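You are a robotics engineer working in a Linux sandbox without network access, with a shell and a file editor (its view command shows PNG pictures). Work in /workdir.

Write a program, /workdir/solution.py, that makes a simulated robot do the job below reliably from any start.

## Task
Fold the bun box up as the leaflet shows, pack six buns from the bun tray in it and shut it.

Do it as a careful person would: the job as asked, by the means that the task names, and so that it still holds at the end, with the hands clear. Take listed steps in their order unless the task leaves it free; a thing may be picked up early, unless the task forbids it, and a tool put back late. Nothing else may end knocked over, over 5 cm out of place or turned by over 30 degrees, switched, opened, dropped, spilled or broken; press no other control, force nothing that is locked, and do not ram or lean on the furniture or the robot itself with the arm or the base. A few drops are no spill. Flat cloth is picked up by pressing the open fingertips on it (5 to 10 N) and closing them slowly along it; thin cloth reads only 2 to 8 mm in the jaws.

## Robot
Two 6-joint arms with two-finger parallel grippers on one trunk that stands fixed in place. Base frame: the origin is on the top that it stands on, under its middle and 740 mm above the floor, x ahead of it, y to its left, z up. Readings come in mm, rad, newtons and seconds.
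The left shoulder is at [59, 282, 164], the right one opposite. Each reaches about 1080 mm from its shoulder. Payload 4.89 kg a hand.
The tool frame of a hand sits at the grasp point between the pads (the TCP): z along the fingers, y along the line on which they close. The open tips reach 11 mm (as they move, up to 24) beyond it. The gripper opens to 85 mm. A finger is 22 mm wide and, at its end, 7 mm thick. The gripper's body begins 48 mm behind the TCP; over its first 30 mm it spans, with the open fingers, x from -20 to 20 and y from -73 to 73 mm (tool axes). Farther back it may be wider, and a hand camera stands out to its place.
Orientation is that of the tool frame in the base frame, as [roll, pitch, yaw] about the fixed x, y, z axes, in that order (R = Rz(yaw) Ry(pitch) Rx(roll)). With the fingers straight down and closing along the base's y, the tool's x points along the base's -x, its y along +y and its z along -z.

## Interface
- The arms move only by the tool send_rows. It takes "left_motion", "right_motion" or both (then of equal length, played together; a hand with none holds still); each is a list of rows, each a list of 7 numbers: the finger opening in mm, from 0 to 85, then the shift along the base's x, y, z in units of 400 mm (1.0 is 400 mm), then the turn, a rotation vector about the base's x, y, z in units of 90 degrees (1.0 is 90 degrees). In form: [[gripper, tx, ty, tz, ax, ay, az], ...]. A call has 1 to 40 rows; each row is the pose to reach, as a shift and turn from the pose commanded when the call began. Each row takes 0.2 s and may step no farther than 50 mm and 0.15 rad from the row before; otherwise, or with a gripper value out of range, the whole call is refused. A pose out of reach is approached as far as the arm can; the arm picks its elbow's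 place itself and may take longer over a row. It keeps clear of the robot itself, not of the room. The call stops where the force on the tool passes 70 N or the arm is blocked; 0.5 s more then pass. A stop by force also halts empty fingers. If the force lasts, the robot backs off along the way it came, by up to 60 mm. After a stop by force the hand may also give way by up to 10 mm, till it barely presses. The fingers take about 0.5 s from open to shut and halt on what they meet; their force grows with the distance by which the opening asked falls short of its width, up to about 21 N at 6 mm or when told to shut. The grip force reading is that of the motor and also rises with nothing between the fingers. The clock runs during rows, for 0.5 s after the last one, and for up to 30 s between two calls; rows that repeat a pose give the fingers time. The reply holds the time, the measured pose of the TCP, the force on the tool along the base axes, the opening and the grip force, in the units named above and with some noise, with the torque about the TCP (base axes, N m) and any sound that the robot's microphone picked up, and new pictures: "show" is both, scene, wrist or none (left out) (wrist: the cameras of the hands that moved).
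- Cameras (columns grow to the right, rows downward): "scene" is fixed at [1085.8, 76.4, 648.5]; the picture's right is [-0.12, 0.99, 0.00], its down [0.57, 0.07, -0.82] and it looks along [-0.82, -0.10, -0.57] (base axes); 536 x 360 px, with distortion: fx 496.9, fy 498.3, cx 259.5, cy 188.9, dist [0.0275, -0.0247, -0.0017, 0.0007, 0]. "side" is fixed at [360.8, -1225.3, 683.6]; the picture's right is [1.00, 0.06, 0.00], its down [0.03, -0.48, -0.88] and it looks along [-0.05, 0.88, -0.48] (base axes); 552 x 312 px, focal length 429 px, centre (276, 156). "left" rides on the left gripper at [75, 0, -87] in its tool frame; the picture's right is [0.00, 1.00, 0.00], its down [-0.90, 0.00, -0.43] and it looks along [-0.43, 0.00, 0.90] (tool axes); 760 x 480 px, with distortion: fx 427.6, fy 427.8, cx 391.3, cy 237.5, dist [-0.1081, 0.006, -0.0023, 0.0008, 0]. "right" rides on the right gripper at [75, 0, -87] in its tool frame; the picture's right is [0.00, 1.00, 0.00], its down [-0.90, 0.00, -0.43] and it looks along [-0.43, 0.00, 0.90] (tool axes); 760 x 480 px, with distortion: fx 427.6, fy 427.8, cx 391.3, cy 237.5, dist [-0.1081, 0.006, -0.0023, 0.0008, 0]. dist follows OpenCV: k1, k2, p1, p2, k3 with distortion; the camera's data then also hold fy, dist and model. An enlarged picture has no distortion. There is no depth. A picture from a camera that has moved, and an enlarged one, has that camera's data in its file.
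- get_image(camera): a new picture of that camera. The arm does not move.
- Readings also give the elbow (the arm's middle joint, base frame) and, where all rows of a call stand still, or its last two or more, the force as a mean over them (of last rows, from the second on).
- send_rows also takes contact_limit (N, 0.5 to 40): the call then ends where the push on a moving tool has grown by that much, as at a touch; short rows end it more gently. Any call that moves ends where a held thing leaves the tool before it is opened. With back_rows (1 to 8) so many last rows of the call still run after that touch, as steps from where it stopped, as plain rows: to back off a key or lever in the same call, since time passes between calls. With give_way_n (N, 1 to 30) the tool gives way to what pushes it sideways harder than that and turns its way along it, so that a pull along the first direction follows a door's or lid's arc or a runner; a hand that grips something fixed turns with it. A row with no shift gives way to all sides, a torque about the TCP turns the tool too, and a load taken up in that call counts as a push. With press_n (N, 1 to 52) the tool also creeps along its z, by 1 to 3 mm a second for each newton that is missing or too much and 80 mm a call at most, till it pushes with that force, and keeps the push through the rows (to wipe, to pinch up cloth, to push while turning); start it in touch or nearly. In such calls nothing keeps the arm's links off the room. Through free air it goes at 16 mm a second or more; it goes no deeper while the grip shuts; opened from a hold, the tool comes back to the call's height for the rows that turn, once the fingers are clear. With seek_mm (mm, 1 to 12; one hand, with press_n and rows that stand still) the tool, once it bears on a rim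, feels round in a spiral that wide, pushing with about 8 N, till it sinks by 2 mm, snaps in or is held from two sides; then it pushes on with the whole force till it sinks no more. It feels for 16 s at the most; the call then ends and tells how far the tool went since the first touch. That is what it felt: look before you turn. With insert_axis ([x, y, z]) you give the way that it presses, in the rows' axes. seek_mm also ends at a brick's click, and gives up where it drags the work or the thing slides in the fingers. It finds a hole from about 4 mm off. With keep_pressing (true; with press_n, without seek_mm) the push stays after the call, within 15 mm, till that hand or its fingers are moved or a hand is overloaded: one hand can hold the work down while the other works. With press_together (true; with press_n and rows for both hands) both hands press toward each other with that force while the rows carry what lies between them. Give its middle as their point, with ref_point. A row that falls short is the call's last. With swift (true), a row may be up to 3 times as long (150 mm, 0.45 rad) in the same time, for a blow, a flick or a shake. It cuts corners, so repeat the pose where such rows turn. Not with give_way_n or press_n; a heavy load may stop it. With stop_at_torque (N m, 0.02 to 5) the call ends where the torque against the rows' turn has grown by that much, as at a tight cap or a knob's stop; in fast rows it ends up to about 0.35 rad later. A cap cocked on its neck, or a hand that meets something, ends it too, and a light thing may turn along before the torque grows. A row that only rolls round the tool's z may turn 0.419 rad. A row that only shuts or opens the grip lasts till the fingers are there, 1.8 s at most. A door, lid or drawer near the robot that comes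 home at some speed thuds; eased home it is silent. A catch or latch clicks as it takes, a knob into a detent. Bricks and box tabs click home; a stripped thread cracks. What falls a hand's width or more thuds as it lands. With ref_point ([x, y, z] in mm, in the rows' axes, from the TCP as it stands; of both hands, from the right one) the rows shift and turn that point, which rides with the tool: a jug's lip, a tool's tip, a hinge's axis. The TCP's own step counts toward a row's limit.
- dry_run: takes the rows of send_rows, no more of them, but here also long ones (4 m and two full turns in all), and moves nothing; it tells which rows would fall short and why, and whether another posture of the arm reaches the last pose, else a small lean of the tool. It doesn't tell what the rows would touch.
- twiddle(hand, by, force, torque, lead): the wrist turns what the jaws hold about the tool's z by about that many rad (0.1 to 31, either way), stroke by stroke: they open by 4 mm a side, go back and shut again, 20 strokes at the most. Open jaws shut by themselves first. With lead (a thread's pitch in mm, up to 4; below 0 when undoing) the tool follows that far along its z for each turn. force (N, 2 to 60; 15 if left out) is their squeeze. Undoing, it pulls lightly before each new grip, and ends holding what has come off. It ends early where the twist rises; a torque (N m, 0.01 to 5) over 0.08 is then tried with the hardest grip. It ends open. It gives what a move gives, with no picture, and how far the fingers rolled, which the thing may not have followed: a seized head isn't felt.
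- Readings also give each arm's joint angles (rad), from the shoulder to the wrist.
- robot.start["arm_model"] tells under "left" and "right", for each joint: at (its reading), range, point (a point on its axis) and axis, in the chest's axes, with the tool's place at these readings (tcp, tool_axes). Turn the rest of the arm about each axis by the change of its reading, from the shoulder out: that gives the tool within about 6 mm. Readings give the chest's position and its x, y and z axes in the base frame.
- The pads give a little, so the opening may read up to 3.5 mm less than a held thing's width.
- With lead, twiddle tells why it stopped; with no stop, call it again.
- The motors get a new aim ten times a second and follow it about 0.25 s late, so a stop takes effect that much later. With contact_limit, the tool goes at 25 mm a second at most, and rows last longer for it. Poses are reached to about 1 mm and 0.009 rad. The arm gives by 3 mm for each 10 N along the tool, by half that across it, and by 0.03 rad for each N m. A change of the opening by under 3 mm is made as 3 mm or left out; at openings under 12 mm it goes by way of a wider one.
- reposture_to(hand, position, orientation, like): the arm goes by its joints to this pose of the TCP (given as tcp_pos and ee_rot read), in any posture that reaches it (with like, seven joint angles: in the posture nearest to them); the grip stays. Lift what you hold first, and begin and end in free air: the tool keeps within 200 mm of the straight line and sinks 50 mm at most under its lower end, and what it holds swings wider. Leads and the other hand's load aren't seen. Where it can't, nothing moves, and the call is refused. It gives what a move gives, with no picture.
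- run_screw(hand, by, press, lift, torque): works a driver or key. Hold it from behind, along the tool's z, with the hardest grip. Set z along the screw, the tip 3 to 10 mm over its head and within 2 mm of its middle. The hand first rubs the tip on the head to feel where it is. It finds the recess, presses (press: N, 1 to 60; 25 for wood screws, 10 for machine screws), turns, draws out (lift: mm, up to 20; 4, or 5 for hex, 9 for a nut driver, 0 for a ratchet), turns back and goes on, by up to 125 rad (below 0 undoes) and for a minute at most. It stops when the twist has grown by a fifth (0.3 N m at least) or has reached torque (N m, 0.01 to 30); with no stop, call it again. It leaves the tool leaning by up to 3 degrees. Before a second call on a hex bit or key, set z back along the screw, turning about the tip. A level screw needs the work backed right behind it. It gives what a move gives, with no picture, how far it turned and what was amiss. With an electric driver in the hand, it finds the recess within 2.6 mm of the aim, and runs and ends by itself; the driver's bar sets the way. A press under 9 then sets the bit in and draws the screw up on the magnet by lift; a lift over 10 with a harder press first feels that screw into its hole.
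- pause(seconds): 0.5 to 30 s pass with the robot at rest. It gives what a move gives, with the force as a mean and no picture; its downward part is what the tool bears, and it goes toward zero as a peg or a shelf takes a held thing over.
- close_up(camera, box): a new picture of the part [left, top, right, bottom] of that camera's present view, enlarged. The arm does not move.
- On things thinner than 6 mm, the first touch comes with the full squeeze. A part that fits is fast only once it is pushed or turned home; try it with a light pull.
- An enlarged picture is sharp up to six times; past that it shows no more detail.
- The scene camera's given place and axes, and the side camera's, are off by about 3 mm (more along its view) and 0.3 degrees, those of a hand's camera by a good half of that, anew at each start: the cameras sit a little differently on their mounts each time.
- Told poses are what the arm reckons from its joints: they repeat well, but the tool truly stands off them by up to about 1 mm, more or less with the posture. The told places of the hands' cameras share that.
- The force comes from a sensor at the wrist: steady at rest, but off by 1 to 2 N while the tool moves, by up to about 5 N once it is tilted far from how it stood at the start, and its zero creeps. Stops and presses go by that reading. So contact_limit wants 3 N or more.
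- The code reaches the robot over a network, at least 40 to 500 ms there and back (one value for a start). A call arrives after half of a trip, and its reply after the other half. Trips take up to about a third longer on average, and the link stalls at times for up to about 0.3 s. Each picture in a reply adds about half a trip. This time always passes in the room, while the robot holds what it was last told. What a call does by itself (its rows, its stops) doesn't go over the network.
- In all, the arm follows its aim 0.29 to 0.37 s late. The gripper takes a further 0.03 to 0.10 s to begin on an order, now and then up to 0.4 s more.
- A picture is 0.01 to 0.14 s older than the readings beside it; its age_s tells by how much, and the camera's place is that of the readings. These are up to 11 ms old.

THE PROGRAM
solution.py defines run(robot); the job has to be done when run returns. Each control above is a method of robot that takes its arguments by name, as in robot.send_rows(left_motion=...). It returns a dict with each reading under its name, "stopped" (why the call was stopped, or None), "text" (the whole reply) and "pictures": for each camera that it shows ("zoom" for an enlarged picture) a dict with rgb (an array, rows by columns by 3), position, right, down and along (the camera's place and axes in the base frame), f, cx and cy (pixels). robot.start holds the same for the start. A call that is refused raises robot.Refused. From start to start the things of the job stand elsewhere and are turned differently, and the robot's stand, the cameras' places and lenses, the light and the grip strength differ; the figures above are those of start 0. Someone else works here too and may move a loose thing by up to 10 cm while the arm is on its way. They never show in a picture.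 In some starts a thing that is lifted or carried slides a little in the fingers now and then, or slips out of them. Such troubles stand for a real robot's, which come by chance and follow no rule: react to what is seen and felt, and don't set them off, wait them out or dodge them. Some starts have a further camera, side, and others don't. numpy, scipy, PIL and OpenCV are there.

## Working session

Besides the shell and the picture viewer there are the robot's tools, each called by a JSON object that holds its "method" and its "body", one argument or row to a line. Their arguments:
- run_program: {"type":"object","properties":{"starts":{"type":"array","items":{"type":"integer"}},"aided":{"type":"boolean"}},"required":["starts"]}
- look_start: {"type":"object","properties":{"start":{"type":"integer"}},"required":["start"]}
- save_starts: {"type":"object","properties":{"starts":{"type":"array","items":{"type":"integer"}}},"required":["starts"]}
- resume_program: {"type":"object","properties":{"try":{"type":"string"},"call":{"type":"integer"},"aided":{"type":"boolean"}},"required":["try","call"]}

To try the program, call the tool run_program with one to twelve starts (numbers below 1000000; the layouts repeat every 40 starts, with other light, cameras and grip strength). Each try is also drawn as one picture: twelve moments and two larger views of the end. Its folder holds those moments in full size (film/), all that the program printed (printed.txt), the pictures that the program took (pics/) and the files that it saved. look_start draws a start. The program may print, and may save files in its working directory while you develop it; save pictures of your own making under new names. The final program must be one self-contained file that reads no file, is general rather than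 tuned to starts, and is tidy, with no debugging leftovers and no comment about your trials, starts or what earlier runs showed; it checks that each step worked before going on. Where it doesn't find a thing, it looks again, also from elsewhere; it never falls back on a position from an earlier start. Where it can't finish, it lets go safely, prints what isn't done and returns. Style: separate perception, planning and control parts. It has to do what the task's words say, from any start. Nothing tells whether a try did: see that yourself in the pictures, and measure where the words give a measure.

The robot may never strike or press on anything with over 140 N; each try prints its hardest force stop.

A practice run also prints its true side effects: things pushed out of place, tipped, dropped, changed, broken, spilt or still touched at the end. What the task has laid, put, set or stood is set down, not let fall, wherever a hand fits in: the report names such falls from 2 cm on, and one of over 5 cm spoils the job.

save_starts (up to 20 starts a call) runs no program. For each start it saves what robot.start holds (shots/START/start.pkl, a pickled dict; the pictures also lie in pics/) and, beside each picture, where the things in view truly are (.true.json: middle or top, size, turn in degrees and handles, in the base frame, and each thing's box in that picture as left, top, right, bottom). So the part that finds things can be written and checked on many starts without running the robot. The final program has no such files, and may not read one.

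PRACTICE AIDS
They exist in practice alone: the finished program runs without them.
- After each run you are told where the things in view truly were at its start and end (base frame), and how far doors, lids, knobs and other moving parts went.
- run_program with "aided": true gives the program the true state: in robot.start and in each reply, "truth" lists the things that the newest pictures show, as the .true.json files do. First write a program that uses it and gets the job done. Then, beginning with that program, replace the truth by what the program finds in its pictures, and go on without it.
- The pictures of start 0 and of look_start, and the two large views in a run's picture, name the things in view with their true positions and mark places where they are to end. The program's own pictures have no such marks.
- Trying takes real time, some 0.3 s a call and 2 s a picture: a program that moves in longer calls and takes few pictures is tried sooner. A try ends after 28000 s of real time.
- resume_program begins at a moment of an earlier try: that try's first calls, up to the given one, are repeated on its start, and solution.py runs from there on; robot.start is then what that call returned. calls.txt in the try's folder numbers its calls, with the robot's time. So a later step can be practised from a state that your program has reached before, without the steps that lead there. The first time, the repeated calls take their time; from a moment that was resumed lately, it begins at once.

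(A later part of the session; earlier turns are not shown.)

```bash
cd /workdir && cat src/00_head.py src/10_box.py src/20_arm.py
```

```text
"""Folds the bun box up, packs six buns in it and shuts it.

Lengths are in mm and angles in degrees. The parts, in this order: the models of the box and
the arms, perception, planning, control, and the job that ties them together.
"""
import copy
import itertools
import re
from collections import Counter, namedtuple
from contextlib import suppress

import cv2
import numpy as np
from scipy.sparse import csr_matrix
from scipy.sparse.csgraph import dijkstra
from scipy.spatial.transform import Rotation

X, Y, UP = np.eye(3)
DOWN = -UP
HANDS = ('left', 'right')


class Trouble(Exception):
    """A step did not go as planned."""


class NoRoom(Trouble):
    """The planner finds no way."""


class Blocked(Trouble):
    """The arms' controller refuses a pose. `bodies` are the two arms as they would then stand."""

    def __init__(self, why, *bodies):
        super().__init__(why)
        self.bodies = bodies


def other(hand):
    return HANDS[hand == 'left']


def sin(degrees):
    return np.sin(np.radians(degrees))


def cos(degrees):
    return np.cos(np.radians(degrees))


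def wrap(degrees):
    return (degrees + 180) % 360 - 180


def vec(*values):
    return np.array(values, float)


def dot(a, b):
    return np.einsum('...i,...i->...', a, b)


def norm(v):
    return np.sqrt(dot(v, v))


def unit(v):
    v = np.asarray(v, float)
    return v / (norm(v)[..., None] + 1e-12)


def turn(axis, degrees):
    return Rotation.from_rotvec(unit(axis) * np.radians(degrees)).as_matrix()


def heading(degrees):
    return np.stack([cos(degrees), sin(degrees), 0 * np.asarray(degrees)], -1)


def yaw_matrix(degrees):
    x = heading(degrees)
    return np.stack([x, np.cross(UP, x), np.broadcast_to(UP, x.shape)], -1)


def to_world(spot, points):
    """Points of a frame that lies on the table at spot (x, y, yaw), in the base frame."""
    return np.asarray(points, float) @ yaw_matrix(spot[2]).T + vec(spot[0], spot[1], 0)


def to_local(spot, points):
    return (np.asarray(points, float) - vec(spot[0], spot[1], 0)) @ yaw_matrix(spot[2])


# ---------------------------------------------------------------- model: the things of the job

# The box frame lies under the middle of the box's floor, with y toward the lid. A panel turns up
# about the line that lies `hinge` along `out` in the flat blank.
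Panel = namedtuple('Panel', 'parent out hinge outline')

CARD = 3
BUN_RADIUS, BUN_LEVEL = 26, 23  # of its body, and the height at which it shows widest
TRAY_HALF = vec(100, 145)
TRAY_PLACES = np.array([(x, y, 0) for x in (-45, 45) for y in (-90, 0, 90)], float)
LEAFLET_HALF_WIDTH, LEAFLET_LENGTH, LEAFLET_LEAN = 210, 300, 28
SIDES = {'left': -1, 'right': 1}
ENDS = {'front': -1, 'back': 1}


def symmetric(*half):
    return np.array(half + tuple((-x, y) for x, y in half[::-1]), float)


def blank_panels():
    panels = {
        'floor': Panel(None, Y, 0, symmetric((99, -74), (99, 74))),
        'front': Panel('floor', -Y, 74, symmetric((99, -125), (99, -74))),
        'rim': Panel('front', -Y, 125, symmetric((97, -132), (97, -125))),
        'inner': Panel('rim', -Y, 132, symmetric((94.5, -179.5), (97, -132))),
        'back': Panel('floor', Y, 74, symmetric((99, 74), (99, 124.5))),
        'lid': Panel('back', Y, 124.5, symmetric((95.5, 124.5), (95.5, 263))),
        'flap': Panel('lid', Y, 263, symmetric((90, 263), (78.5, 305.5))),
    }
    for side, sx in SIDES.items():
        panels[f'{side} wall'] = Panel('floor', sx * X, 99, vec(sx, 1) * vec(
            (99, -71), (150.5, -71), (150.5, 71), (99, 71)))
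        panels[f'{side} wing'] = Panel('lid', sx * X, 95, vec(sx, 1) * vec(
            (95, 130), (120, 147), (138.5, 177), (138.5, 240), (95, 257)))
        for end, sy in ENDS.items():
            panels[f'{side} {end} ear'] = Panel(f'{side} wall', sy * Y, 71, vec(sx, sy) * vec(
                (103, 71), (149, 71), (149, 113), (138, 129.5), (103, 129.5)))
    return panels


PANELS = blank_panels()


def panel_frames(folds):
    """For each panel, the turn and shift that take it from the flat blank to its place."""
    frames = {}
    for name, (parent, out, hinge, _) in PANELS.items():
        R, t = frames.get(parent, (np.eye(3), np.zeros(3)))
        if folds.get(name):
            own, pivot = turn(np.cross(out, UP), folds[name]), out * hinge + UP * CARD / 2
            R, t = R @ own, t + R @ (pivot - own @ pivot)
        frames[name] = R, t
    return frames


def on_panel(frame, points, level=CARD / 2):
    R, t = frame
    return np.asarray(points) @ R[:, :2].T + level * R[:, 2] + t


def along_outline(outline, step):
    """Points along a polygon, and its direction at each."""
    points, ways = [], []
    for a, b in zip(outline, np.roll(outline, -1, 0)):
        count = max(1, round(norm(b - a) / step))
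        points += [a + (b - a) * (i + 0.5) / count for i in range(count)]
        ways += [unit(b - a)] * count
    return np.array(points), np.array(ways)
# ---------------------------------------------------------------- model: the arms

Pose = namedtuple('Pose', 'p R gap')
Capsules = namedtuple('Capsules', 'a b r')

SIDE = {'left': 1, 'right': -1}
SHOULDER = {hand: vec(60, 420 * side, 164) for hand, side in SIDE.items()}
UPPER_ARM, FOREARM, WRIST_OFFSET, WRIST_LINK, WRIST_TO_TCP = 425, 392.2, 133.3, 100, 242
CAMERA_TILT = 25.5

# The capsules of an arm: shoulder, upper arm, elbow, forearm, two wrist links, and from HAND on
# the hand's body, palm, camera, two knuckles and, from FINGERS on, two fingers.
ARM_RADII = vec(66, 52, 58, 42, 48, 41, 40, 22, 21, 11, 11, 11, 11)
KEPT_FREE = vec(21, 24, 42, 12, 17, 0, 4, 0, 0, 0, 0, 0, 0)  # by the controller, between the arms
WRIST, HAND, FINGERS = 4, 6, 11


def capsules(*items):
    a, b, r = zip(*items)
    return Capsules(np.array(a, float), np.array(b, float), np.array(r, float))


def join(*groups):
    return Capsules(*(np.concatenate(field) for field in zip(*groups)))


def some(group, index):
    return Capsules(group.a[..., index, :], group.b[..., index, :], group.r[index])


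MAST = capsules(((25, 0, 20), (-200, 0, 900), 22), ((0, 0, 0), (0, 0, 25), 50),
                ((15, 0, 70), (-90, 0, 70), 35))
PEDESTAL = {hand: capsules((at - 164 * UP, at, 76)) for hand, at in SHOULDER.items()}


def distances(one, two):
    """From each capsule of one group to each of another; both may come in batches."""
    a, u, b, v = (np.asarray(part, np.float32)
                  for part in (one.a, one.b - one.a, two.a, two.b - two.a))

    def pairs(p, q):
        return np.tensordot(p, q, (-1, -1)) if q.ndim == 2 else p @ q.swapaxes(-1, -2)

    uu, vv = dot(u, u)[..., None] + 1e-3, dot(v, v)[..., None, :] + 1e-3
    uv, uw = pairs(u, v), dot(u, a)[..., None] - pairs(u, b)
    vw = pairs(a, v) - dot(v, b)[..., None, :]
    ww = dot(a, a)[..., None] + dot(b, b)[..., None, :] - 2 * pairs(a, b)
    s = np.clip((uv * vw - vv * uw) / (1.00001 * uu * vv - uv * uv), 0, 1)
    t = np.clip((uv * s + vw) / vv, 0, 1)
    s = np.clip((uv * t - uw) / uu, 0, 1)
    apart = np.sqrt(abs(ww + s * (s * uu + 2 * (uw - t * uv)) + t * (t * vv - 2 * vw)))
    return apart - np.float32(one.r[:, None] + two.r)


def clearance(one, two):
    return distances(one, two).min((-1, -2))


def tip_reach(gap):
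    """How far the fingertips stand out beyond the TCP at this opening."""
    return 24 + 57.15 * (np.sqrt(1 - (np.asarray(gap) / 114.3 - 0.0924) ** 2) - 0.9957)


def tool_axes(along, closing):
    z = unit(along)
    y = unit(closing - z * dot(closing, z))
    return np.column_stack([np.cross(y, z), y, z])


def tip_at(point, R, gap=0):
    return Pose(point - R[:, 2] * tip_reach(gap), R, gap)


def shifted(pose, by):
    return pose._replace(p=pose.p + by)


def stack(poses):
    return Pose(*(np.array(field, float) for field in zip(*poses)))


def placed(spot, pose):
    """Poses given in the box frame, in the base frame; a batch of spots adds a first axis."""
    spot = np.asarray(spot, float)
    spot = spot.reshape(spot.shape[:-1] + (1,) * np.ndim(pose.gap) + (3,))
    M = yaw_matrix(spot[..., 2])
    p = dot(M, pose.p[..., None, :]) + spot * vec(1, 1, 0)
    return Pose(p, M @ pose.R, pose.gap + 0 * p[..., 0])


def hand_segments(pose):
    """The two ends of each capsule from HAND on."""
    p, (x, y, z) = pose.p, np.moveaxis(pose.R, -1, 0)
    gap = np.asarray(pose.gap, float)[..., None]
    wide = gap / 85
    ends = [(p - 255 * z, p - 135 * z), (p - 76 * z - 22 * y, p - 76 * z + 22 * y),
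            (p + 82 * x - 98 * z, p + 45 * x - 116 * z)]
    ends += [(p + s * (52 + 13 * wide) * y - (62 + 22 * wide) * z,
              p + s * (22 + 44 * wide) * y - (26 + 12 * wide) * z) for s in (1, -1)]
    ends += [(p + s * (gap / 2 + 4) * y - (45 + 5 * wide) * z,
              p + s * (gap / 2 + 2) * y + (tip_reach(gap) - 10) * z) for s in (1, -1)]
    return ends


def as_capsules(ends, radii):
    return Capsules(*(np.stack(np.broadcast_arrays(*field), -2) for field in zip(*ends)), radii)


def hand_capsules(pose):
    return as_capsules(hand_segments(pose), ARM_RADII[HAND:])


def wrist_axes(hand, p, z):
    """The wrist's centre from the shoulder, the arm's plane and the axis of the fifth joint."""
    side = SIDE[hand]
    wrist = p - WRIST_TO_TCP * z - SHOULDER[hand]
    out = np.maximum(norm(wrist[..., :2]), WRIST_OFFSET + 1)
    swing = np.degrees(np.arctan2(wrist[..., 1], wrist[..., 0])
                       + side * np.arcsin(WRIST_OFFSET / out))
    ahead = heading(swing)
    inward = side * np.cross(ahead, UP)
    return wrist, swing, ahead, inward, side * unit(np.cross(inward, z))


class Arm:
    """The joint angles and the capsules of an arm at a pose, or at a batch of poses."""

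    def __init__(self, hand, pose):
        z, x = pose.R[..., 2], pose.R[..., 0]
        wrist, self.swing, ahead, inward, fifth = wrist_axes(hand, pose.p, z)
        span = wrist - WRIST_LINK * fifth
        far, high = dot(span, ahead), span[..., 2]
        self.bend = np.degrees(np.arccos(np.clip(
            (far ** 2 + high ** 2 - UPPER_ARM ** 2 - FOREARM ** 2) / (2 * UPPER_ARM * FOREARM),
            -1, 1)))
        self.lean = np.degrees(np.arctan2(far, high) - np.arctan2(
            FOREARM * sin(self.bend), UPPER_ARM + FOREARM * cos(self.bend)))
        self.roll = np.degrees(np.arctan2(dot(np.cross(fifth, x), z), -dot(fifth, x)))
        base = SHOULDER[hand]
        elbow = base + UPPER_ARM * (ahead * sin(self.lean)[..., None]
                                    + UP * cos(self.lean)[..., None])
        centre = base + wrist
        first = centre - WRIST_LINK * fifth - WRIST_OFFSET * inward
        ends = [(base + 38 * inward, base + 150 * inward),
                (base + 138 * inward, elbow + 138 * inward),
                (elbow + 20 * inward, elbow + 145 * inward), (elbow, first),
                (first, first + 110 * inward), (centre - 122 * fifth, centre)]
        self.hand = hand
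        self.body = as_capsules(ends + hand_segments(pose), ARM_RADII)

    def own_margin(self):
        """How far the arm is from its joints' ends and from its own pedestal and shoulder."""
        joints = np.minimum.reduce([2 * (168 - abs(self.roll)), 3 * (160 - self.bend),
                                    self.bend - 15, 160 - abs(self.swing)])
        return np.minimum.reduce([
            joints,
            clearance(some(self.body, slice(WRIST, None)), PEDESTAL[self.hand]) - 16,
            clearance(some(self.body, slice(WRIST + 1, None)), some(self.body, slice(2))) - 20])


def rolled(hand, p, z, roll):
    """The tool's axes, given its z and the angle of the last joint."""
    fifth = wrist_axes(hand, p, z)[4]
    x = np.cross(z, fifth) * sin(roll)[..., None] - fifth * cos(roll)[..., None]
    return np.stack([x, np.cross(z, x), z], -1)


def stance_of(hand, pose):
    """A pose as numbers between which the arm moves well.

    They are the TCP's bearing and distance from the shoulder, its height, two tilts and the roll.
    """
    out = pose.p - SHOULDER[hand]
    bearing = np.degrees(np.arctan2(out[1], out[0]))
    tilts = (pose.R[:, 2] @ yaw_matrix(bearing))[:2]
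    return vec(bearing, norm(out[:2]), pose.p[2], *tilts, Arm(hand, pose).roll)


def posed(hand, stances, gap):
    bearing, out, height, ahead, aside, roll = np.moveaxis(stances, -1, 0)
    p = SHOULDER[hand] * (1, 1, 0) + out[..., None] * heading(bearing) + height[..., None] * UP
    z = np.stack([ahead, aside, -np.sqrt(1 - ahead ** 2 - aside ** 2)], -1)
    z = dot(yaw_matrix(bearing), z[..., None, :])
    return Pose(p, rolled(hand, p, z, roll), gap + 0 * roll)
```

```bash
cd /workdir && cat src/30_view.py src/32_room.py src/40_room.py
```

```text
# ---------------------------------------------------------------- perception

CARD_TINT = vec(0.17, 0.26)  # log(red / green) and log(green / blue) of the card; a bun has twice that


class View:
    """A picture without distortion. `brown` is 0 on grey things, 1 on card and about 2 on a bun."""

    def __init__(self, picture, blockers, error):
        self.origin = vec(*picture['position'])
        self.axes = np.column_stack([picture[key] for key in ('right', 'down', 'along')])
        self.focal = vec(picture['f'], picture.get('fy', picture['f']))
        self.centre = vec(picture['cx'], picture['cy'])
        self.blockers, self.error = blockers, error
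        rgb = np.float32(picture['rgb'])
        if picture.get('dist') is not None:
            K = np.diag([*self.focal, 1])
            K[:2, 2] = self.centre
            rgb = cv2.undistort(rgb, K, vec(*picture['dist']))
        self.size = vec(*rgb.shape[1::-1])
        logs = np.log(cv2.GaussianBlur(rgb, (0, 0), 0.7) + 6)
        self.light = logs.mean(2)
        tint = logs[..., :2] - logs[..., 1:]
        lit = tint[self.light > np.log(70)]
        low, high = np.percentile(lit.sum(1), (10, 35))
        tint -= np.median(lit[(lit.sum(1) >= low) & (lit.sum(1) <= high)], 0)
        self.brown = np.float32(np.minimum(tint.sum(2) / CARD_TINT.sum(),
                                           tint[..., 0] / CARD_TINT[0] + 0.4))

    def project(self, points, mount=None):
        """Pixels of points; mount shifts and turns the camera in its own axes."""
        p = (points - self.origin) @ self.axes
        if mount is not None:
            p = p - mount[:3] - np.cross(np.radians(mount[3:]), p - mount[:3])
        return p[..., :2] / np.maximum(p[..., 2:], 10) * self.focal + self.centre

    def frames(self, pixels):
        return ((pixels > 3) & (pixels < self.size - 4)).all(-1)

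    def sees(self, points):
        """Which points are in the picture and not hidden by the robot."""
        seen = self.frames(self.project(points)) & ((points - self.origin) @ self.axes[:, 2] > 30)
        ends = points[seen][:, None]
        rays = Capsules(ends * 0 + self.origin, ends, vec(0))
        seen[seen] = clearance(rays, self.blockers) > 4
        return seen

    def uncovered(self):
        """An image that is 1 where the robot is not in the picture."""
        pixels = np.stack(np.meshgrid(*(np.arange(4, size, 8) for size in self.size)), -1)
        ends = self.origin + 2000 * np.dstack([(pixels - self.centre) / self.focal,
                                               np.ones(pixels.shape[:2])]) @ self.axes.T
        rays = Capsules(0 * ends[..., None, :] + self.origin, ends[..., None, :], vec(0))
        return cv2.resize(np.uint8(clearance(rays, self.blockers) > 4), self.brown.shape[::-1])

    def from_above(self, image, height, step):
        """An image as it lies on a level plane, and where it shows that plane."""
        seen = np.uint8(self.sees(table_grid(height, 10)))
        pixels = self.project(table_grid(height, step))
        seen = cv2.resize(cv2.erode(seen, None), pixels.shape[1::-1]) > 0
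        return sample(image, pixels), seen & self.frames(pixels)


TABLE_LOW, TABLE_HIGH = vec(-500, -800), vec(900, 800)


def table_grid(height, step):
    """Points over the robot's surroundings, indexed by x and y."""
    x, y = np.meshgrid(*(np.arange(low + step / 2, high, step)
                         for low, high in zip(TABLE_LOW, TABLE_HIGH)), indexing='ij')
    return np.stack([x, y, 0 * x + height], -1)


def sample(image, pixels):
    pixels = np.float32(np.clip(pixels, -9, 9999))
    return cv2.remap(image, pixels[..., 0], pixels[..., 1], cv2.INTER_LINEAR,
                     borderMode=cv2.BORDER_REPLICATE)


def box_solids(spot, folds):
    """The corners of each panel."""
    return [to_world(spot, np.vstack([on_panel(frame, PANELS[name].outline, level)
                                      for level in (0, CARD)]))
            for name, frame in panel_frames(folds).items()]


def filled(shape, clouds):
    mask = np.zeros(shape, np.uint8)
    for cloud in clouds:
        hull = cv2.convexHull(np.int32(np.clip(cloud, -5000, 5000) * 8))
        cv2.fillConvexPoly(mask, hull, 1, shift=3)
    return mask


def search_box(views, folds, near=(200, 0)):
    """The spot at which the box's shape covers the card in the views best."""
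    step, half = 5, 90
    maps = []
    for view in views:
        brown, seen = view.from_above(view.brown, CARD, step)
        maps.append(np.float32(np.clip(1 - 2.5 * abs(brown - 1), -1, 1) * seen))
    best = (-np.inf, None)
    for yaw in range(0, 360, 5):
        solids, score = box_solids((*near, yaw), folds), 0
        for view, card in zip(views, maps):
            eye = view.origin
            shadows = [eye + (s - eye) * (eye[2] - CARD) / np.maximum(eye[2] - s[:, 2:], 40)
                       for s in solids]
            inside = filled((2 * half + 1,) * 2, [(s[:, 1::-1] - near[::-1]) / step + half
                                                  for s in shadows])
            pattern = 2 * np.float32(inside) - cv2.dilate(inside, np.ones((11, 11)))
            score = score + cv2.filter2D(card, -1, pattern, borderType=cv2.BORDER_CONSTANT)
        at = np.unravel_index(score.argmax(), score.shape)
        best = max(best, (score[at], (*(TABLE_LOW + (vec(*at) + 0.5) * step), yaw)))
    return vec(*best[1])


OUTLINES = {name: along_outline(panel.outline, 6) for name, panel in PANELS.items()}


def outline_points(spot, folds):
    """Points along the panels' edges: on the underside, on the top, and a little farther along."""
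    parts = []
    for name, frame in panel_frames(folds).items():
        points, ways = OUTLINES[name]
        parts.append([on_panel(frame, points, 0), on_panel(frame, points, CARD),
                      on_panel(frame, points + ways, 0)])
    return to_world(spot, np.concatenate(parts, 1))


def silhouette(view, spot, folds, mount):
    """The edge points that stand against the background: level, index, pixel and outward normal."""
    points = outline_points(spot, folds)
    under, top, farther = pixels = view.project(points, mount)
    mask = filled(view.brown.shape, [view.project(s, mount) for s in box_solids(spot, folds)])
    index = np.tile(np.flatnonzero(view.sees(points[1])), 2)
    normal = unit(farther - under)[index, ::-1] * vec(1, -1)
    normal[len(index) // 2:] *= -1
    level = np.int_(dot((top - under)[index], normal) > 0)
    at = pixels[level, index]
    if not len(at):
        return level, index, at, normal
    beside = at[:, None] + normal[:, None] * vec(2.5, 5, 8)[:, None]
    keep = (sample(mask, beside) == 0).all(1) & view.frames(beside).all(1)
    return level[keep], index[keep], at[keep], normal[keep]


def edge_offsets(view, at, normal, reach):
    """How far out along each normal the card ends, and whether it does so within reach."""
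    steps = np.arange(-reach - 3, reach + 4.)
    line = at[:, None] + normal[:, None] * steps[:, None]
    brown = np.clip(sample(view.brown, line), 0, 1.2)
    inner, outer = (brown[:, :-6] + brown[:, 1:-5]) / 2, (brown[:, 5:-1] + brown[:, 6:]) / 2
    drop = (inner - outer) * (inner > 0.7) * (outer < 0.6) * view.frames(line[:, 3:-3])
    slope = brown[:, 2:-4] - brown[:, 4:-2]
    best = (drop * (1 + slope) * (1 - 0.3 * abs(steps[3:-3]) / reach)).argmax(1)
    rows = np.arange(len(at))
    window = brown[rows[:, None], best[:, None] + np.arange(1, 6)]
    share = (window - outer[rows, best, None]) / np.maximum(drop[rows, best, None], 0.1)
    return steps[best + 3] + share.sum(1) - 2.5, drop[rows, best] > 0.35


Fit = namedtuple('Fit', 'spot folds share error')


def fit_box(views, spot, folds, loose, reaches=(24, 16, 8, 4, 3)):
    """Fits the box's silhouette to the views. `loose` tells how far each free fold may be off."""
    names, size = list(loose), 3 + len(loose)
    start = np.concatenate([spot, [folds.get(name, 0) for name in names], np.zeros(6 * len(views))])
    spread = np.concatenate([(40, 40, 15), list(loose.values())]
                            + [np.repeat((view.error, view.error / 10), 3) for view in views])
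    state = start.copy()

    def shape(values):
        return values[:3], {**folds, **dict(zip(names, values[3:]))}

    for reach in reaches:
        nudged = [outline_points(*shape(state[:size] + 0.1 * e)) for e in np.eye(size)]
        points = outline_points(*shape(state[:size]))
        slopes, misses, wanted = [np.zeros((0, len(state)))], [np.zeros(0)], 0
        for i, view in enumerate(views):
            own = slice(size + 6 * i, size + 6 * i + 6)
            level, index, at, normal = silhouette(view, *shape(state[:size]), state[own])
            if not len(at):
                continue
            offset, found = edge_offsets(view, at, normal, reach)
            moved = [view.project(p[level, index], state[own]) for p in nudged]
            moved += [view.project(points[level, index], state[own] + 0.1 * e) for e in np.eye(6)]
            slope = np.zeros((len(at), len(state)))
            slope[:, np.r_[:size, own]] = dot(np.array(moved) - at, normal).T / 0.1
            slopes.append(slope[found])
            misses.append(offset[found])
            wanted += len(at)
        slope, miss = np.vstack(slopes), np.concatenate(misses)
        change = np.zeros(len(state))
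        for scale in (reach, reach / 2, reach / 4, reach / 4):
            weight = 1 / (1 + ((miss - slope @ change) / scale) ** 2) ** 2 / reach ** 2
            doubt = np.linalg.inv(slope.T * weight @ slope + np.diag(spread ** -2.))
            change = doubt @ (slope.T * weight @ miss + (start - state) / spread ** 2)
        state += change
    share = np.sum(abs(miss - slope @ change) < 2) / (wanted + 10)
    return Fit(*shape(state[:size]), share, np.sqrt(doubt[0, 0] + doubt[1, 1] + 4 * doubt[2, 2]))


def shows_rather(views, spot, folds, instead):
    """From -1 to 1: how much more the views show the box with these folds than with the others."""
    votes = [np.zeros(0)]
    for view in views:
        one, two = (filled(view.brown.shape, [view.project(s) for s in box_solids(spot, shape)])
                    for shape in (folds, instead))
        for shape, mask, sign in ((folds, one > two, 1), (instead, two > one, -1)):
            points = outline_points(spot, shape)[1]
            points = np.vstack([points, (points + np.roll(points, 5, 0)) / 2])
            points = points[view.sees(points)]
            if len(points):
                pixels = view.project(points)[:, None] + 4 * heading(np.arange(0, 360, 60))[:, :2]
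                telling = (sample(cv2.erode(np.uint8(mask), None), pixels) > 0) & view.frames(pixels)
                votes.append(sign * np.sign(sample(view.brown, pixels)[telling] - 0.55) / view.error)
    votes = np.concatenate(votes)
    return votes.sum() / (abs(votes).sum() + 5)


def in_ring(image, step, inner, outer):
    """The mean of a map between two distances from each of its points."""
    span = np.arange(-44, 45, step)
    radius = np.hypot(*np.meshgrid(span, span))
    ring = (radius >= inner) & (radius < outer)
    return cv2.filter2D(np.float32(image), -1, ring / ring.sum(), borderType=cv2.BORDER_CONSTANT)


def search_tray(views):
    """The tray's spot, from the pattern of its buns, and how clearly each bun shows."""
    step, best = 4, (-np.inf,)
    maps = [view.from_above(view.brown, BUN_LEVEL, step) for view in views]
    crust = (sum(np.clip(4 * (brown - 1.3), -1, 1) * seen for brown, seen in maps)
             / (sum(seen for _, seen in maps) + 0.1))
    scores = 0.6 * in_ring(crust, step, 0, 28) - 0.4 * in_ring(crust, step, 35, 44)
    for yaw in range(0, 180, 2):
        shifts = np.int_(np.round(to_world((0, 0, yaw), TRAY_PLACES)[:, :2] / step))
        each = np.array([np.roll(scores, -shift, (0, 1)) for shift in shifts])
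        total = np.maximum(each, 0).sum(0)
        i, j = np.unravel_index(total.argmax(), total.shape)
        best = max(best, (total[i, j], i, j, yaw, list(each[:, i, j])))
    return vec(*(TABLE_LOW + (vec(*best[1:3]) + 0.5) * step), best[3]), vec(*best[4])


def find_buns(view):
    """The buns that a close view shows, the clearest first: brown discs with specks of sugar."""
    step, buns = 2, []
    brown, seen = view.from_above(view.brown, BUN_LEVEL, step)
    plain = cv2.morphologyEx(brown, cv2.MORPH_CLOSE, np.ones((5, 5)))
    crust = np.float32(np.clip(4 * (plain - 1.55), -1, 1) * seen)
    specks = np.clip(plain - brown - 0.2, 0, 0.5) * seen * (plain > 1.3)
    sugar = np.clip((in_ring(specks, step, 0, 20) - in_ring(specks, step, 22, 30)) / 0.08, -1, 1)
    while True:
        disc = 0.8 * in_ring(crust, step, 18, 31) - 0.2 * in_ring(crust, step, 35, 42)
        scores = disc + 0.25 * cv2.GaussianBlur(sugar, (0, 0), 2)
        if scores.max() < 0.7:
            return buns
        i, j = np.unravel_index(scores.argmax(), scores.shape)
        buns.append(vec(*(TABLE_LOW + (vec(i, j) + 0.5) * step), 0))
        cv2.circle(crust, (int(j), int(i)), BUN_RADIUS // step, -1, -1)


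def follow_tray(tray, before, now):
    """Where the tray stands now: it has been moved if its buns have moved as one."""
    if min(len(before), len(now)) < 2:
        return tray
    shifts = vec(5, 5, 3) * list(itertools.product(range(-22, 23), range(-22, 23), range(-8, 9)))
    spots = tray + shifts
    places = to_local(tray, before) @ yaw_matrix(spots[:, 2]).swapaxes(1, 2) + (spots * (1, 1, 0))[:, None]
    misses = np.minimum(norm(places[:, :, None] - np.array(now)).min(1), 15).sum(1)
    return spots[np.argmin(misses + 14 * shifts.any(1) + norm(shifts) / 20)]


def shows_bun(view, place):
    """From -1 to 1: how much a close view shows a bun at a place."""
    points = place + BUN_LEVEL * UP + np.vstack([r * heading(np.arange(0, 360, 15)) for r in (15, 22)])
    return np.mean(np.sign(sample(view.brown, view.project(points)[None]) - 1.55) * view.sees(points))


# The leaflet's pictures as ellipses: the middle (across and up the board), half axes and slant.
LEAFLET_PICTURES = [(u, 223, 45, 21, 25) for u in (-151, -50, 51, 152)] + [
    (-150, 143, 41, 23, 20), (-53, 143, 45, 24, -25), (52, 143, 42, 25, 35), (152, 141, 32, 33, 0),
    (-148, 55, 44, 25, -10), (-28, 54, 54, 32, -10), (126, 51, 50, 38, 0)]


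def on_leaflet(points):
    u, v = np.transpose(points)
    return np.stack([u, v * sin(LEAFLET_LEAN), v * cos(LEAFLET_LEAN)], -1)


def spots_near(spot, across, along, turned):
    """A grid of spots round this one, over these ranges in its own frame."""
    grid = np.array(list(itertools.product(range(-across, across + 1, 20),
                                           range(-along, along + 1, 20), [0])))
    return np.vstack([to_world(spot, grid) + (spot[2] + yaw) * UP
                      for yaw in range(-turned, turned + 1, 5)])


def leaflet_marks(step):
    """Points on the leaflet, and their colour: from -1 on the paper to 1 on a picture."""
    grid = np.array(list(itertools.product(np.arange(-200, 201, step), np.arange(12, 280, step), [0])))
    radius = np.min([norm(to_local((u, v, slant), grid)[:, :2] / half)
                     for u, v, *half, slant in LEAFLET_PICTURES], 0)
    return on_leaflet(grid[:, :2]), np.clip(4 * (1 - radius), -1, 1)


def search_leaflet(views, spots):
    """The spot of the leaflet's foot, near one of these spots, and how well it matches (up to 1)."""
    images = [np.dstack([cv2.GaussianBlur(np.clip(view.brown, 0, 1.2), (0, 0), 1.5), view.uncovered()])
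              for view in views]

    def scores(spots, marks, colour):
        feet = spots * vec(1, 1, 0)
        points = marks @ yaw_matrix(spots[:, 2]).swapaxes(1, 2) + feet[:, None]
        total, weight = 0, 0.6
        for view, image in zip(views, images):
            pixels = view.project(points)
            brown, free = np.moveaxis(sample(image, pixels), -1, 0)
            facing = dot(unit(view.origin - feet), heading(spots[:, 2] - 90) + UP / 2) > 0.3
            seen = view.frames(pixels) * (free > 0.9) * facing[:, None]
            one, two = (seen * (values - (values * seen).sum(1, keepdims=True)
                                / (seen.sum(1, keepdims=True) + 1e-6)) for values in (brown, colour))
            total = total + seen.mean(1) * dot(one, two) / (norm(one) * norm(two) + 0.5)
            weight = weight + seen.mean(1)
        return total / weight

    for size, step in ((1, 28.5), (0.5, 20), (0.3, 12.5), (0.15, 12.5), (0, 10)):
        pattern = leaflet_marks(step)
        found = np.concatenate([scores(part, *pattern)
                                for part in np.array_split(spots, 1 + len(spots) // 1000)])
        best = spots[np.argsort(-found)[:int(1 + 30 * size)]]
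        spots = (best[:, None] + size * vec(10, 10, 2.5) * list(
            itertools.product((-1, 0, 1), repeat=3))).reshape(-1, 3)
    return best[0], found.max()


def search_table_edge(views, leaflet, on_table):
    """The table's front edge: the sharp step in colour that the views agree on at the table's height.

    Gives a spot on the edge with y toward the wall, and by how much that line beats all others.
    """
    step, maps, lines = 2, [], []
    for view in views:
        colour = np.dstack([view.light / 0.05, view.brown / 0.15]).astype(np.float32)
        without_joints = cv2.medianBlur(cv2.morphologyEx(colour, cv2.MORPH_CLOSE, np.ones((5, 5))), 3)
        colour, seen = view.from_above(without_joints, 0, step)
        bare = cv2.erode(np.uint8(seen & (colour[..., 1] < 4)), np.ones((7, 7)), borderValue=0)
        maps.append(np.dstack([colour, bare]).astype(np.float32))
    for yaw in leaflet[2] + np.arange(-32, 32, 0.5):
        inward = heading(yaw + 90)
        foot = leaflet[:2] @ inward[:2]
        offsets = np.arange(foot - 740, min(foot - 460, np.min(on_table @ inward)), step)
        if len(offsets) < 5:
            continue
        points = np.arange(-800, 800, 8)[:, None] * heading(yaw) + offsets[:, None, None] * inward
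        cells = ((points[..., :2] - TABLE_LOW) / step - 0.5)[..., ::-1]
        total = 0
        for view, image in zip(views, maps):
            strip = sample(image, cells)
            slope = cv2.blur((strip[2:] - strip[:-2])[..., :2], (9, 1))
            sharp = np.minimum(norm(slope) - norm(cv2.blur(slope, (1, 15))), 1)
            votes = ((sharp - 0.3) * strip[1:-1, :, 2]).sum(1)
            total = total + cv2.dilate(votes, np.ones(1 + 2 * int(view.error))).ravel()
        lines += zip(total, offsets[1:], itertools.repeat(yaw))
    best, offset, yaw = max(lines, default=(0, 0, 0))
    rival = max((score for score, at, _ in lines if abs(at - offset) > 25), default=0)
    return offset * heading(yaw + 90) + yaw * UP, best - max(rival, 0)
# ---------------------------------------------------------------- planning: the room

TABLE_DEPTH = 890
ARMS_APART = 8
MAP_STEP = 3
PASSING_OUT, PASSING_HEIGHTS = (280, 310, 340, 420, 520, 620), (150, 210, 280, 350)


def grown(group, by):
    return group._replace(r=group.r + by)


def middle_of(group):
    return Capsules((2 * group.a + group.b) / 3, (group.a + 2 * group.b) / 3, group.r)


def lying(spot, group):
    return Capsules(to_world(spot, group.a), to_world(spot, group.b), group.r)


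def rectangle_distance(spot, points, middle, half):
    beyond = abs(to_local(spot, points)[..., :2] - middle) - half
    return norm(np.maximum(beyond, 0)) + np.minimum(beyond.max(-1), 0)


def leaflet_distance(spot, points):
    return rectangle_distance(spot, points, (0, 100), (LEAFLET_HALF_WIDTH, 100))


def box_capsules(folds):
    """The edges and diagonals of the panels that stand off the table, in the box frame."""
    items = [((0, 0, -50), (0, 0, -50), 0)]
    for name, frame in panel_frames(folds).items():
        corners = on_panel(frame, PANELS[name].outline)
        if corners[:, 2].max() > 8 and name != 'rim':
            items += [(corners[i - 1], corners[i], 2) for i in range(len(corners))]
            items += [(corners[i], corners[i + 2], 2) for i in range(2)]
    return capsules(*items)


def box_points(*shapes):
    """Points along the box's edges in each of these shapes, in the box frame."""
    points = np.vstack([on_panel(frame, np.vstack([along_outline(PANELS[name].outline, 35)[0],
                                                   PANELS[name].outline]))
                        for folds in shapes for name, frame in panel_frames(folds).items()])
    return points[np.unique(np.round(points / (12, 12, 45) + (0, 0, 0.4)), axis=0,
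                            return_index=True)[1]]


def bun_capsule(bun):
    return capsules((bun + 10 * UP, bun + 10 * UP, BUN_RADIUS + 3))


class Caution:
    """What an arm keeps free round the robot's body and the other arm; more after a refusal."""

    def __init__(self):
        self.forget()

    def forget(self):
        extra = KEPT_FREE[:, None] + ARMS_APART / 2 + np.zeros(len(KEPT_FREE))
        extra[:HAND + 1, HAND + 1] += 16
        self.to_body, self.to_arm = 0, np.float32(extra + extra.T)

    def learn(self, blocked):
        if 'other arm' not in str(blocked):
            self.to_body += 8
            return
        margins = distances(*blocked.bodies) - self.to_arm
        margins[HAND + 1:, HAND + 1:] = np.inf
        more = np.where(margins < margins.min() + 10, np.maximum(margins, 0) + 14, 0)
        self.to_arm += np.maximum(more, more.T)

    def between(self, one, two):
        """The margin between two arms; `two` may hold several poses."""
        return (distances(one, two) - np.tile(self.to_arm, len(two.r) // len(ARM_RADII))).min((-1, -2))


class Room:
    """What the arms and the box have to keep clear of. A margin below 0 is too close."""

    def __init__(self, edge, leaflet, tray, buns, caution, home=None):
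        """`home` is the leaflet's own place, which is kept free while it stands elsewhere."""
        self.edge, self.leaflet, self.tray, self.buns = edge, leaflet, tray, buns
        self.caution, self.home = caution, leaflet if home is None else home
        across = LEAFLET_HALF_WIDTH - 10
        self.board = lying(leaflet, capsules(*[(*on_leaflet([(-across, v), (across, v)]), 42)
                                               for v in np.linspace(20, LEAFLET_LENGTH - 15, 6)]))
        self.free = self.free_maps()
        self.swings = dict.fromkeys(HANDS, (-180, 180))
        self.swings = {hand: self.swing_range(hand) for hand in HANDS}

    def having(self, **changes):
        return Room(**{'edge': self.edge, 'leaflet': self.leaflet, 'tray': self.tray,
                       'buns': self.buns, 'caution': self.caution, 'home': self.home, **changes})

    def swing_range(self, hand):
        """How far an arm can swing to each side before the room stops it."""
        stances = np.array([[[(SIDE[hand] * -10 + way * bearing, out, height, 0, 0, 0)
                              for bearing in range(0, 160, 2)]
                             for out, height in itertools.product(PASSING_OUT, PASSING_HEIGHTS)]
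                            for way in (-1, 1)], float)
        arm = Arm(hand, posed(hand, stances, 0))
        passed = arm.swing[np.minimum.accumulate(self.arm_margin(arm), -1) > 0]
        return passed.min(initial=0), passed.max(initial=0)

    def keep_within(self, room):
        """Lets the arms swing only as far as they could in another room as well."""
        self.swings = {hand: np.clip(self.swings[hand], *room.swings[hand]) for hand in HANDS}

    def inside(self, points):
        """How far points lie in from the table's front edge."""
        return to_local(self.edge, points)[..., 1]

    def things(self, but=None):
        """The tray, the buns and the leaflet, as what a hand may not touch; but for one of them.

        The fingers that take a bun stay above the tray's rim.
        """
        things = [bun_capsule(bun) for bun in self.buns if bun is not but]
        if but is None or but is self.board:
            rim = vec(*(TRAY_HALF - 4), 6) * [(1, 1, 1), (1, -1, 1), (-1, -1, 1), (-1, 1, 1)]
            things.append(lying(self.tray, capsules(*[(rim[i - 1], rim[i], 11) for i in range(4)])))
        return join(*things, *[self.board] * (but is not self.board))

    def leaflet_margin(self, body):
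        """How far the shoulder and the upper arm are from the leaflet and the room behind it."""
        up = body.b[..., 1, :] - body.a[..., 1, :]
        points = [body.a[..., 0, :], body.b[..., 0, :], body.a[..., 1, :] + up / 6,
                  body.a[..., 1, :] + up / 3]
        x, y, z = np.moveaxis(to_local(self.leaflet, points), -1, 0)
        outside = np.stack([z * sin(LEAFLET_LEAN) - y * cos(LEAFLET_LEAN),
                            abs(x) - LEAFLET_HALF_WIDTH,
                            y * sin(LEAFLET_LEAN) + z * cos(LEAFLET_LEAN) - LEAFLET_LENGTH], -1)
        return (norm(np.maximum(outside, 0)) + np.minimum(outside.max(-1), 0)).min(0) - 62

    def arm_margin(self, arm, things=None):
        body = arm.body
        depth = np.maximum(self.inside(body.a), self.inside(body.b)) + body.r
        height = (np.minimum(body.a[..., 2], body.b[..., 2]) - body.r)[..., WRIST:FINGERS]
        fixed = join(grown(MAST, 10), grown(PEDESTAL[other(arm.hand)], 20))
        low, high = self.swings[arm.hand]
        return np.minimum.reduce([
            8 * np.minimum(arm.swing - low, high - arm.swing) + 10,
            arm.own_margin() - 6 - self.caution.to_body / 2,
            clearance(some(body, slice(2, None)), fixed) - self.caution.to_body,
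            clearance(middle_of(some(body, [WRIST - 1])), MAST) - 56 - self.caution.to_body,
            TABLE_DEPTH - 15 - depth.max(-1), height.min(-1), self.leaflet_margin(body),
            clearance(some(body, slice(2, HAND)), self.board),
            clearance(some(body, slice(HAND, None)), things or self.things())])

    def free_maps(self):
        """From above: the margin of card that lies flat, stands as a wall, or stands higher.

        Flat card slides under the robot's feet.
        """
        at = table_grid(0, MAP_STEP)
        flat = np.minimum.reduce([
            rectangle_distance(self.tray, at, 0, TRAY_HALF) - 8, TABLE_DEPTH - 20 - self.inside(at),
            leaflet_distance(self.leaflet, at) - 25, leaflet_distance(self.home, at) - 25])
        base = np.minimum(*(norm(at[..., :2] - shoulder[:2]) for shoulder in SHOULDER.values()))
        wall = np.minimum.reduce([flat, norm(at) - 60, norm(at + 60 * X) - 70, base - 88])
        return np.stack([flat, wall, np.minimum(wall, base - 215)])

    def box_margin(self, spots, points):
        """The margin of the box's points at each of the spots."""
        at = (points[:, 0] + 1j * points[:, 1]) * np.exp(1j * np.radians(spots[:, 2:]))
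        cells = [np.clip(np.int_((part + spots[:, i:i + 1] - TABLE_LOW[i]) / MAP_STEP),
                         0, self.free.shape[1 + i] - 1) for i, part in enumerate((at.real, at.imag))]
        return self.free[(np.digitize(points[:, 2], (5, 90)), *cells)].min(1)

    def support(self, spots, points):
        """How far the outermost of these points of the box frame lies inside the table's edge."""
        at = dot(yaw_matrix(spots[:, 2])[:, None], np.asarray(points, float)[..., None, :])
        return self.inside(at + (spots * (1, 1, 0))[:, None]).min(-1)
```

```bash
cd /workdir && cat src/42_ways.py
```

```text
# ---------------------------------------------------------------- planning: the ways of the hands
# Each class below is one way for a hand to do one step, in the box frame. Its `poses` mark out
# the room that the hand needs; the first of them hovers over the start.

HOVER = 175
STANDING = {'wall': 91, 'ear': 86, 'wing': 92, 'flap': 54}


def hover(pose, height=HOVER):
    return pose._replace(p=vec(*pose.p[:2], max(height, pose.p[2])))


def leaning(toward, degrees):
    """The way that the fingers point when the hand leans toward a side."""
    return DOWN * cos(degrees) - toward * sin(degrees)


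class Way:
    poses = None
    cost = 0
    holding = 28  # newtons with which the other hand has to press the box down
    alone = 0  # how many of the poses come before the other hand joins in
    bears = np.zeros((1, 3))  # points that need the table under them
    line = None  # a point on the line along which the hand pushes, and the line's normal
    touch = None  # where the fingertip comes down, and the card's edge beside it

    def beside(self, hold):
        """How far the push passes by the place at which the other hand holds."""
        return abs((hold.point - self.line[0]) @ self.line[1]) if self.line else 0


class Swing(Way):
    """A shut fingertip bears on the free edge of a flat panel and swings it round its crease."""

    def __init__(self, name, radius, peak, offset, closing, lean):
        self.out, self.radius, self.peak = PANELS[name].out, radius, peak
        along = np.cross(UP, self.out)
        self.crease = self.out * PANELS[name].hinge + offset + 1.3 * UP
        self.R = tool_axes(leaning(along, lean), turn(UP, closing) @ along)
        deep, wide = (11, 7) if closing % 180 == 0 else (7, 11)
        self.corner = (self.R[:, 2] * tip_reach(0) - self.out * deep
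                       + np.sign(lean) * wide * leaning(along, lean - 90))
        edge = self.crease + self.out * radius
        self.start = self.bearing(edge + 8 * self.out + 4 * UP)
        self.poses = stack([hover(self.start), self.start, self.at(60, radius),
                            self.at(peak, radius), hover(self.at(100, radius + 12))])
        self.cost = 3 * abs(lean) + 25 * (closing % 180 > 0)
        self.bears, self.line = self.crease[None], (self.crease, along)
        self.touch = (edge + (8 + deep) * self.out, edge)

    def bearing(self, point):
        """The pose with the fingertip's leading lower corner at a point."""
        return Pose(point - self.corner, self.R, 0)

    def at(self, angle, radius):
        return self.bearing(self.crease + radius * (self.out * cos(angle) + UP * sin(angle))
                            + 1.3 * (self.out * sin(angle) - UP * cos(angle)))


class FrontSwing(Swing):
    """The front wall is swung up and its top rolled over; the jaws then pinch the inner wall in."""

    TUCK = ((-5, 38, -82), (-5, 38, -82), (5, 38, -82), (12, 39, -81), (20, 40, -79), (30, 42, -77),
            (38, 43, -76.5), (45, 44, -76.5), (52, 48, -76.5), (61, 54, -76.5), (61, 54, -76.5))
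    holding = 40

    def __init__(self, offset, closing):
        super().__init__('front', 105.5, 90, offset, closing, 0)
        self.cost, self.x = 0, offset[0]
        self.poses = stack([hover(self.start), self.start, self.at(50, 105), self.at(90, 105),
                            self.rolled_over(80), self.jaws(-82, -29, 57), self.jaws(-77, -39, 5),
                            hover(self.jaws(-83, -58, 5))])

    def jaws(self, outer, inner, height, gap=None):
        """The pose with the pads at these two places along y."""
        wide = inner - outer
        return Pose(vec(self.x, (outer + inner) / 2, height + tip_reach(wide)), self.R,
                    wide if gap is None else gap)

    def raised(self, angle):
        return shifted(self.at(angle, 105.5 - angle / 45), 2.5 * Y)

    def rolled_over(self, angle, gap=0):
        radius = 52 - angle / 22.5
        inner = -78.5 + radius * sin(angle) - 1.5 * cos(angle)
        return self.jaws(inner - gap, inner, 52.5 + radius * cos(angle) + 1.5 * sin(angle))

    def tucked(self, angle, radius, outer):
        """One finger outside the front wall, the other on the inner wall, which hangs at this angle."""
        return self.jaws(outer, -67 + radius * cos(angle) + 1.5 * sin(angle),
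                         52.5 - radius * sin(angle) + 1.5 * cos(angle))


class BackSwing(Swing):
    """A fingertip that leans back bears on the flap, and swings the lid and the back wall up as one."""

    def __init__(self, offset, closing):
        super().__init__('back', 197, 109, offset, closing, 0)
        self.R, self.corner = turn(X, -22) @ self.R, turn(X, -22) @ self.corner
        self.start = self.at(3, 228)
        self.poses = stack([hover(self.start), self.start, self.at(3, 197), self.at(45, 195),
                            self.at(80, 194), self.at(109, 193), hover(self.at(52, 222), 260)])
        self.bears = np.array([self.crease, self.crease - 100 * Y])
        self.line = self.touch = None


class EarPush(Way):
    """The side of a shut fingertip turns an ear in, low down and past its place."""

    BEHIND, PEAK, CLEAR = -62, 144, 68

    def __init__(self, sx, sy, flip):
        self.crease, self.out, self.inward = vec(99 * sx, 71 * sy, 9), sy * Y, -sx * X
        self.flip = flip
        self.poses = stack([hover(self.at(self.BEHIND))]
                           + [self.at(angle) for angle in (self.BEHIND, -20, 0, 20, 40, 60, 90, 144)]
                           + [hover(self.at(self.CLEAR))])

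    def behind(self, angle):
        return self.out * sin(angle) - self.inward * cos(angle)

    def at(self, angle):
        normal = self.behind(angle)
        z = unit(DOWN - 0.1 * normal)
        R = tool_axes(z, np.cross(z, self.flip * self.behind(np.clip(angle, -20, 90))))
        beside = CARD / 2 + 11 * abs(normal @ R[:, 0]) + 7 * abs(normal @ R[:, 1])
        return tip_at(self.crease + 38 * self.behind(angle + 90) + beside * normal, R)


class LidPush(Way):
    """The open jaws straddle the lid: the rear finger lays it over, the front one tucks the flap.

    The paths give the inner corners of the front and the rear fingertip as (y, z, y, z).
    """

    DRAW_IN = ((-88, 83, -3, 83), (-78, 79.5, 2, 82), (-68, 77, 6, 81.5), (-58, 73, 8, 80.5))
    DIP = ((-58, 73, 8, 80.5), (-58.5, 67, 7, 74), (-59.5, 61.5, 6, 67), (-59.5, 61.5, 6, 67))
    RELEASE = ((-64, 62, 6, 67), (-69, 63, 6, 67), (-74, 64, 6, 67), (-78.5, 64, 6, 67))
    PRESS = ((-80, 60, 5, 60), (-81, 57, 4, 53), (-81, 57, 4, 53))
    alone = 3

    def __init__(self, flip, folds):
        self.flip, self.wall, self.lid = flip, folds['back'], folds['back'] + folds['lid']
        self.start = shifted(self.laying(self.lid), 28 * Y)
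        pushed = [shifted(self.straddling(*place), -Backstop.AHEAD * Y)
                  for place in (self.DRAW_IN[-1], self.DIP[-1], self.PRESS[-1])]
        self.poses = stack([hover(self.start, 265), self.start, self.laying(125), self.laying(160),
                            *pushed, hover(pushed[-1])])
        self.bears = np.array([(x, y, 0) for x in (-90, 90) for y in (-90, 65)])

    def laying(self, lid):
        """The back wall comes up first, while the lid goes over to this angle from the table."""
        wall = np.interp(lid, (self.lid, min(self.lid + 60, 160)), (self.wall, 90))
        radius = np.interp(lid, (51, 93, 112, 140), (122, 125, 125, 120))
        y = 74 + 50.5 * cos(wall) + radius * cos(lid) + 1.5 * sin(lid)
        z = 1.5 + 50.5 * sin(wall) + radius * sin(lid) - 1.5 * cos(lid)
        return self.straddling(y - 85, z, y, z)

    def straddling(self, *corners):
        front, rear = vec(0, *corners[:2]), vec(0, *corners[2:])
        R = tool_axes(np.cross(rear - front, X), self.flip * (rear - front))
        return tip_at((front + rear) / 2, R, min(85, norm(rear - front)))


class Pack(Way):
    """The jaws set the buns down, with the fingers in the gaps between them."""

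    PLACES = np.array([(x, y, CARD) for y in (32, -23) for x in (-58, 58, 0)], float)

    def __init__(self, closing):
        self.R = tool_axes(DOWN, heading(closing))
        self.poses = stack([hover(around_bun(vec(0, -23, 0), self.R), 130)]
                           + [around_bun(place, self.R) for place in self.PLACES])
        self.bears = np.array([(x, y, 0) for x in (-70, 70) for y in (-45, 55)])


def around_bun(bun, R):
    return tip_at(vec(*bun[:2], 13.5), R, 52)


class Hold(Way):
    """The shut fingertips press a flat panel down on the table."""

    def __init__(self, point, toward, lean, closing):
        self.point = vec(*point, CARD)
        self.down = tip_at(self.point, tool_axes(leaning(heading(toward), lean),
                                                 heading(toward + closing)))
        self.above = shifted(self.down, (5 + 11 * sin(lean)) * UP)
        self.poses = stack([hover(self.down, 125), self.down])
        self.cost, self.bears = abs(lean - 15), self.point[None]


class Pinch(Way):
    """The jaws pinch a standing wall."""

    def __init__(self, point, across, lean, height):
        R = tool_axes(leaning(np.cross(UP, across), lean), across)
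        self.down = tip_at(vec(*point, height), R)._replace(gap=36)
        self.poses = stack([hover(self.down, 125), self.down])
        self.lean, self.cost = lean, 2 * abs(lean)


class Drag(Way):
    """The open fingertips press on the flat blank and take it along."""

    def __init__(self, y, closing):
        self.down = tip_at(vec(0, y, CARD), tool_axes(DOWN, heading(closing)), 60)
        self.poses = stack([hover(self.down, 125), self.down])
        self.lean, self.cost = 0, abs(y - 30) / 2


class LeafletGrip(Way):
    """The jaws pinch the leaflet's top edge; the poses are in the leaflet's frame.

    To keep off the wall the hand slants along the edge, and stands more upright than the board.
    """

    def __init__(self, across, slant, upright, flip):
        along, up = on_leaflet([(sin(slant), -cos(slant)), (0, 1)]) @ turn(X, upright).T
        tip = on_leaflet([(across, LEAFLET_LENGTH - 8 - 18 * cos(slant))])[0]
        self.down = tip_at(tip, tool_axes(along, flip * np.cross(X, up)))._replace(gap=66)
        self.poses = stack([shifted(self.down, 85 * UP), self.down])
        self.cost = 2 * upright + abs(slant) / 4 + abs(across) / 20


class Backstop(Way):
    """The corner of a shut fingertip stands behind the back wall."""

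    AHEAD = 16  # the box may slide under the push on its lid; it is pushed on to this far ahead

    def __init__(self, flip, back, lean):
        self.R = turn(X, -back) @ tool_axes(leaning(X, lean), flip * Y)
        self.wall = vec(0, 74 + 7 * cos(back), 41)
        self.poses = stack([hover(self.at(45), 150), self.at(45), self.at(-self.AHEAD)])
        self.cost = abs(lean) + back - 30

    def at(self, behind):
        return tip_at(self.wall + behind * Y, self.R)


class Step:
    """The ways to work and to hold for one step, and which of them go together."""

    def __init__(self, name, works, holds, before, after, between=()):
        self.name, self.works, self.after = name, works, {**before, **after}
        self.points = box_points(before, self.after, *({**before, **shape} for shape in between))
        walls = join(box_capsules(before), box_capsules(self.after))
        self.holds = [hold for hold in holds if not isinstance(hold, Hold)
                      or clearance(hand_capsules(hold.poses), walls).min() > 6]
        if self.holds:
            self.holding = stack([hold.poses for hold in self.holds])
            self.pairs = [self.partners(work) for work in works]

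    def partners(self, work):
        holding = hand_capsules(self.holding)
        apart = [clearance(holding, hand_capsules(Pose(*pose))).min(1) for pose in zip(*work.poses)]
        fits = np.min(apart[work.alone:], 0) > ARMS_APART
        return np.flatnonzero(fits & [work.beside(hold) <= 31 for hold in self.holds])

    def only(self, work, hold):
        step = copy.copy(self)
        step.works = [work]
        if hold:
            step.holds, step.holding, step.pairs = [hold], stack([hold.poses]), [[0]]
        return step


def holds_at(xs, ys):
    return [Hold(point, toward, lean, closing) for point in itertools.product(xs, ys)
            for toward in range(0, 360, 45) for lean in (12, 24, 36)
            for closing in range(0, 360, 90)]


def swings(name, radius, peak, offsets):
    return [Swing(name, radius, peak, offset, closing, lean) for offset in offsets
            for closing in (0, 180) for lean in (0, -18, 18)]


def pinches(walls, height):
    return [Pinch(point, flip * across, lean, height) for point, across in walls
            for flip in (1, -1) for lean in (0, -25, 25)]


def grips_of(folds):
    """The ways to take the box along."""
    walls = [((99 * sx, 0), X) for side, sx in SIDES.items() if f'{side} wall' in folds]
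    walls += [((0, -70.5), Y)] * ('inner' in folds)
    return pinches(walls, 36) or [Drag(y, closing) for y in (-20, 30, 80)
                                  for closing in range(0, 360, 90)]


def make_step(name, folds):
    """The step that folds this panel when the box has these folds."""
    words = name.split()
    sx, kind = SIDES.get(words[0]), words[-1]
    if kind == 'wall':
        ears = {f'{words[0]} {end} ear': -33 for end in ENDS}
        return Step(name, swings(name, 50.5, 160, [y * Y for y in (0, -35, 35)]),
                    holds_at((-55 * sx, -30 * sx), (-30, 0, 30)), folds,
                    {name: STANDING[kind], **ears}, [{name: 10}, {name: 50}])
    if kind == 'ear':
        return Step(name, [EarPush(sx, ENDS[words[1]], flip) for flip in (1, -1)],
                    holds_at((-50 * sx, 0, 50 * sx), (-40, 30, 100)), folds, {name: STANDING[kind]})
    if kind == 'front':
        return Step(name, [FrontSwing(x * X, closing) for x in (0, -15, 15) for closing in (90, 270)],
                    holds_at((-30, 0, 30), (25, 35)), folds,
                    {'front': 90, 'rim': 85, 'inner': 95}, [{name: 5}, {name: 50}])
    if kind == 'wing':
        return Step(name, swings(name, 44, 155, [y * Y for y in (205, 220)]),
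                    holds_at((-50 * sx, -25 * sx), (180, 200, 220)), folds,
                    {name: STANDING[kind]}, [{name: 10}])
    if kind == 'flap':
        return Step(name, swings(name, 42, 106, [x * X for x in (0, -35, 35)]),
                    holds_at((-30, 0, 30), (160, 175)), folds, {name: STANDING[kind]}, [{name: 10}])
    if kind == 'back':
        return Step(name, [BackSwing(x * X, closing) for x in (0, -30, 30) for closing in (0, 180)],
                    pinches([((x, -70.5), Y) for x in (0, -45, 45)], 28), folds,
                    {'back': 44, 'lid': 9}, [{name: 5}, {name: 25}])
    if kind == 'bun':
        return Step(name, [Pack(closing) for closing in range(45, 360, 90)], [], folds, {})
    return Step(name, [LidPush(flip, folds) for flip in (1, -1)],
                [Backstop(flip, back, lean) for flip in (1, -1) for back in (30, 42)
                 for lean in (0, -25, 25)], folds, {'back': 89, 'lid': 90, 'flap': 88})
```

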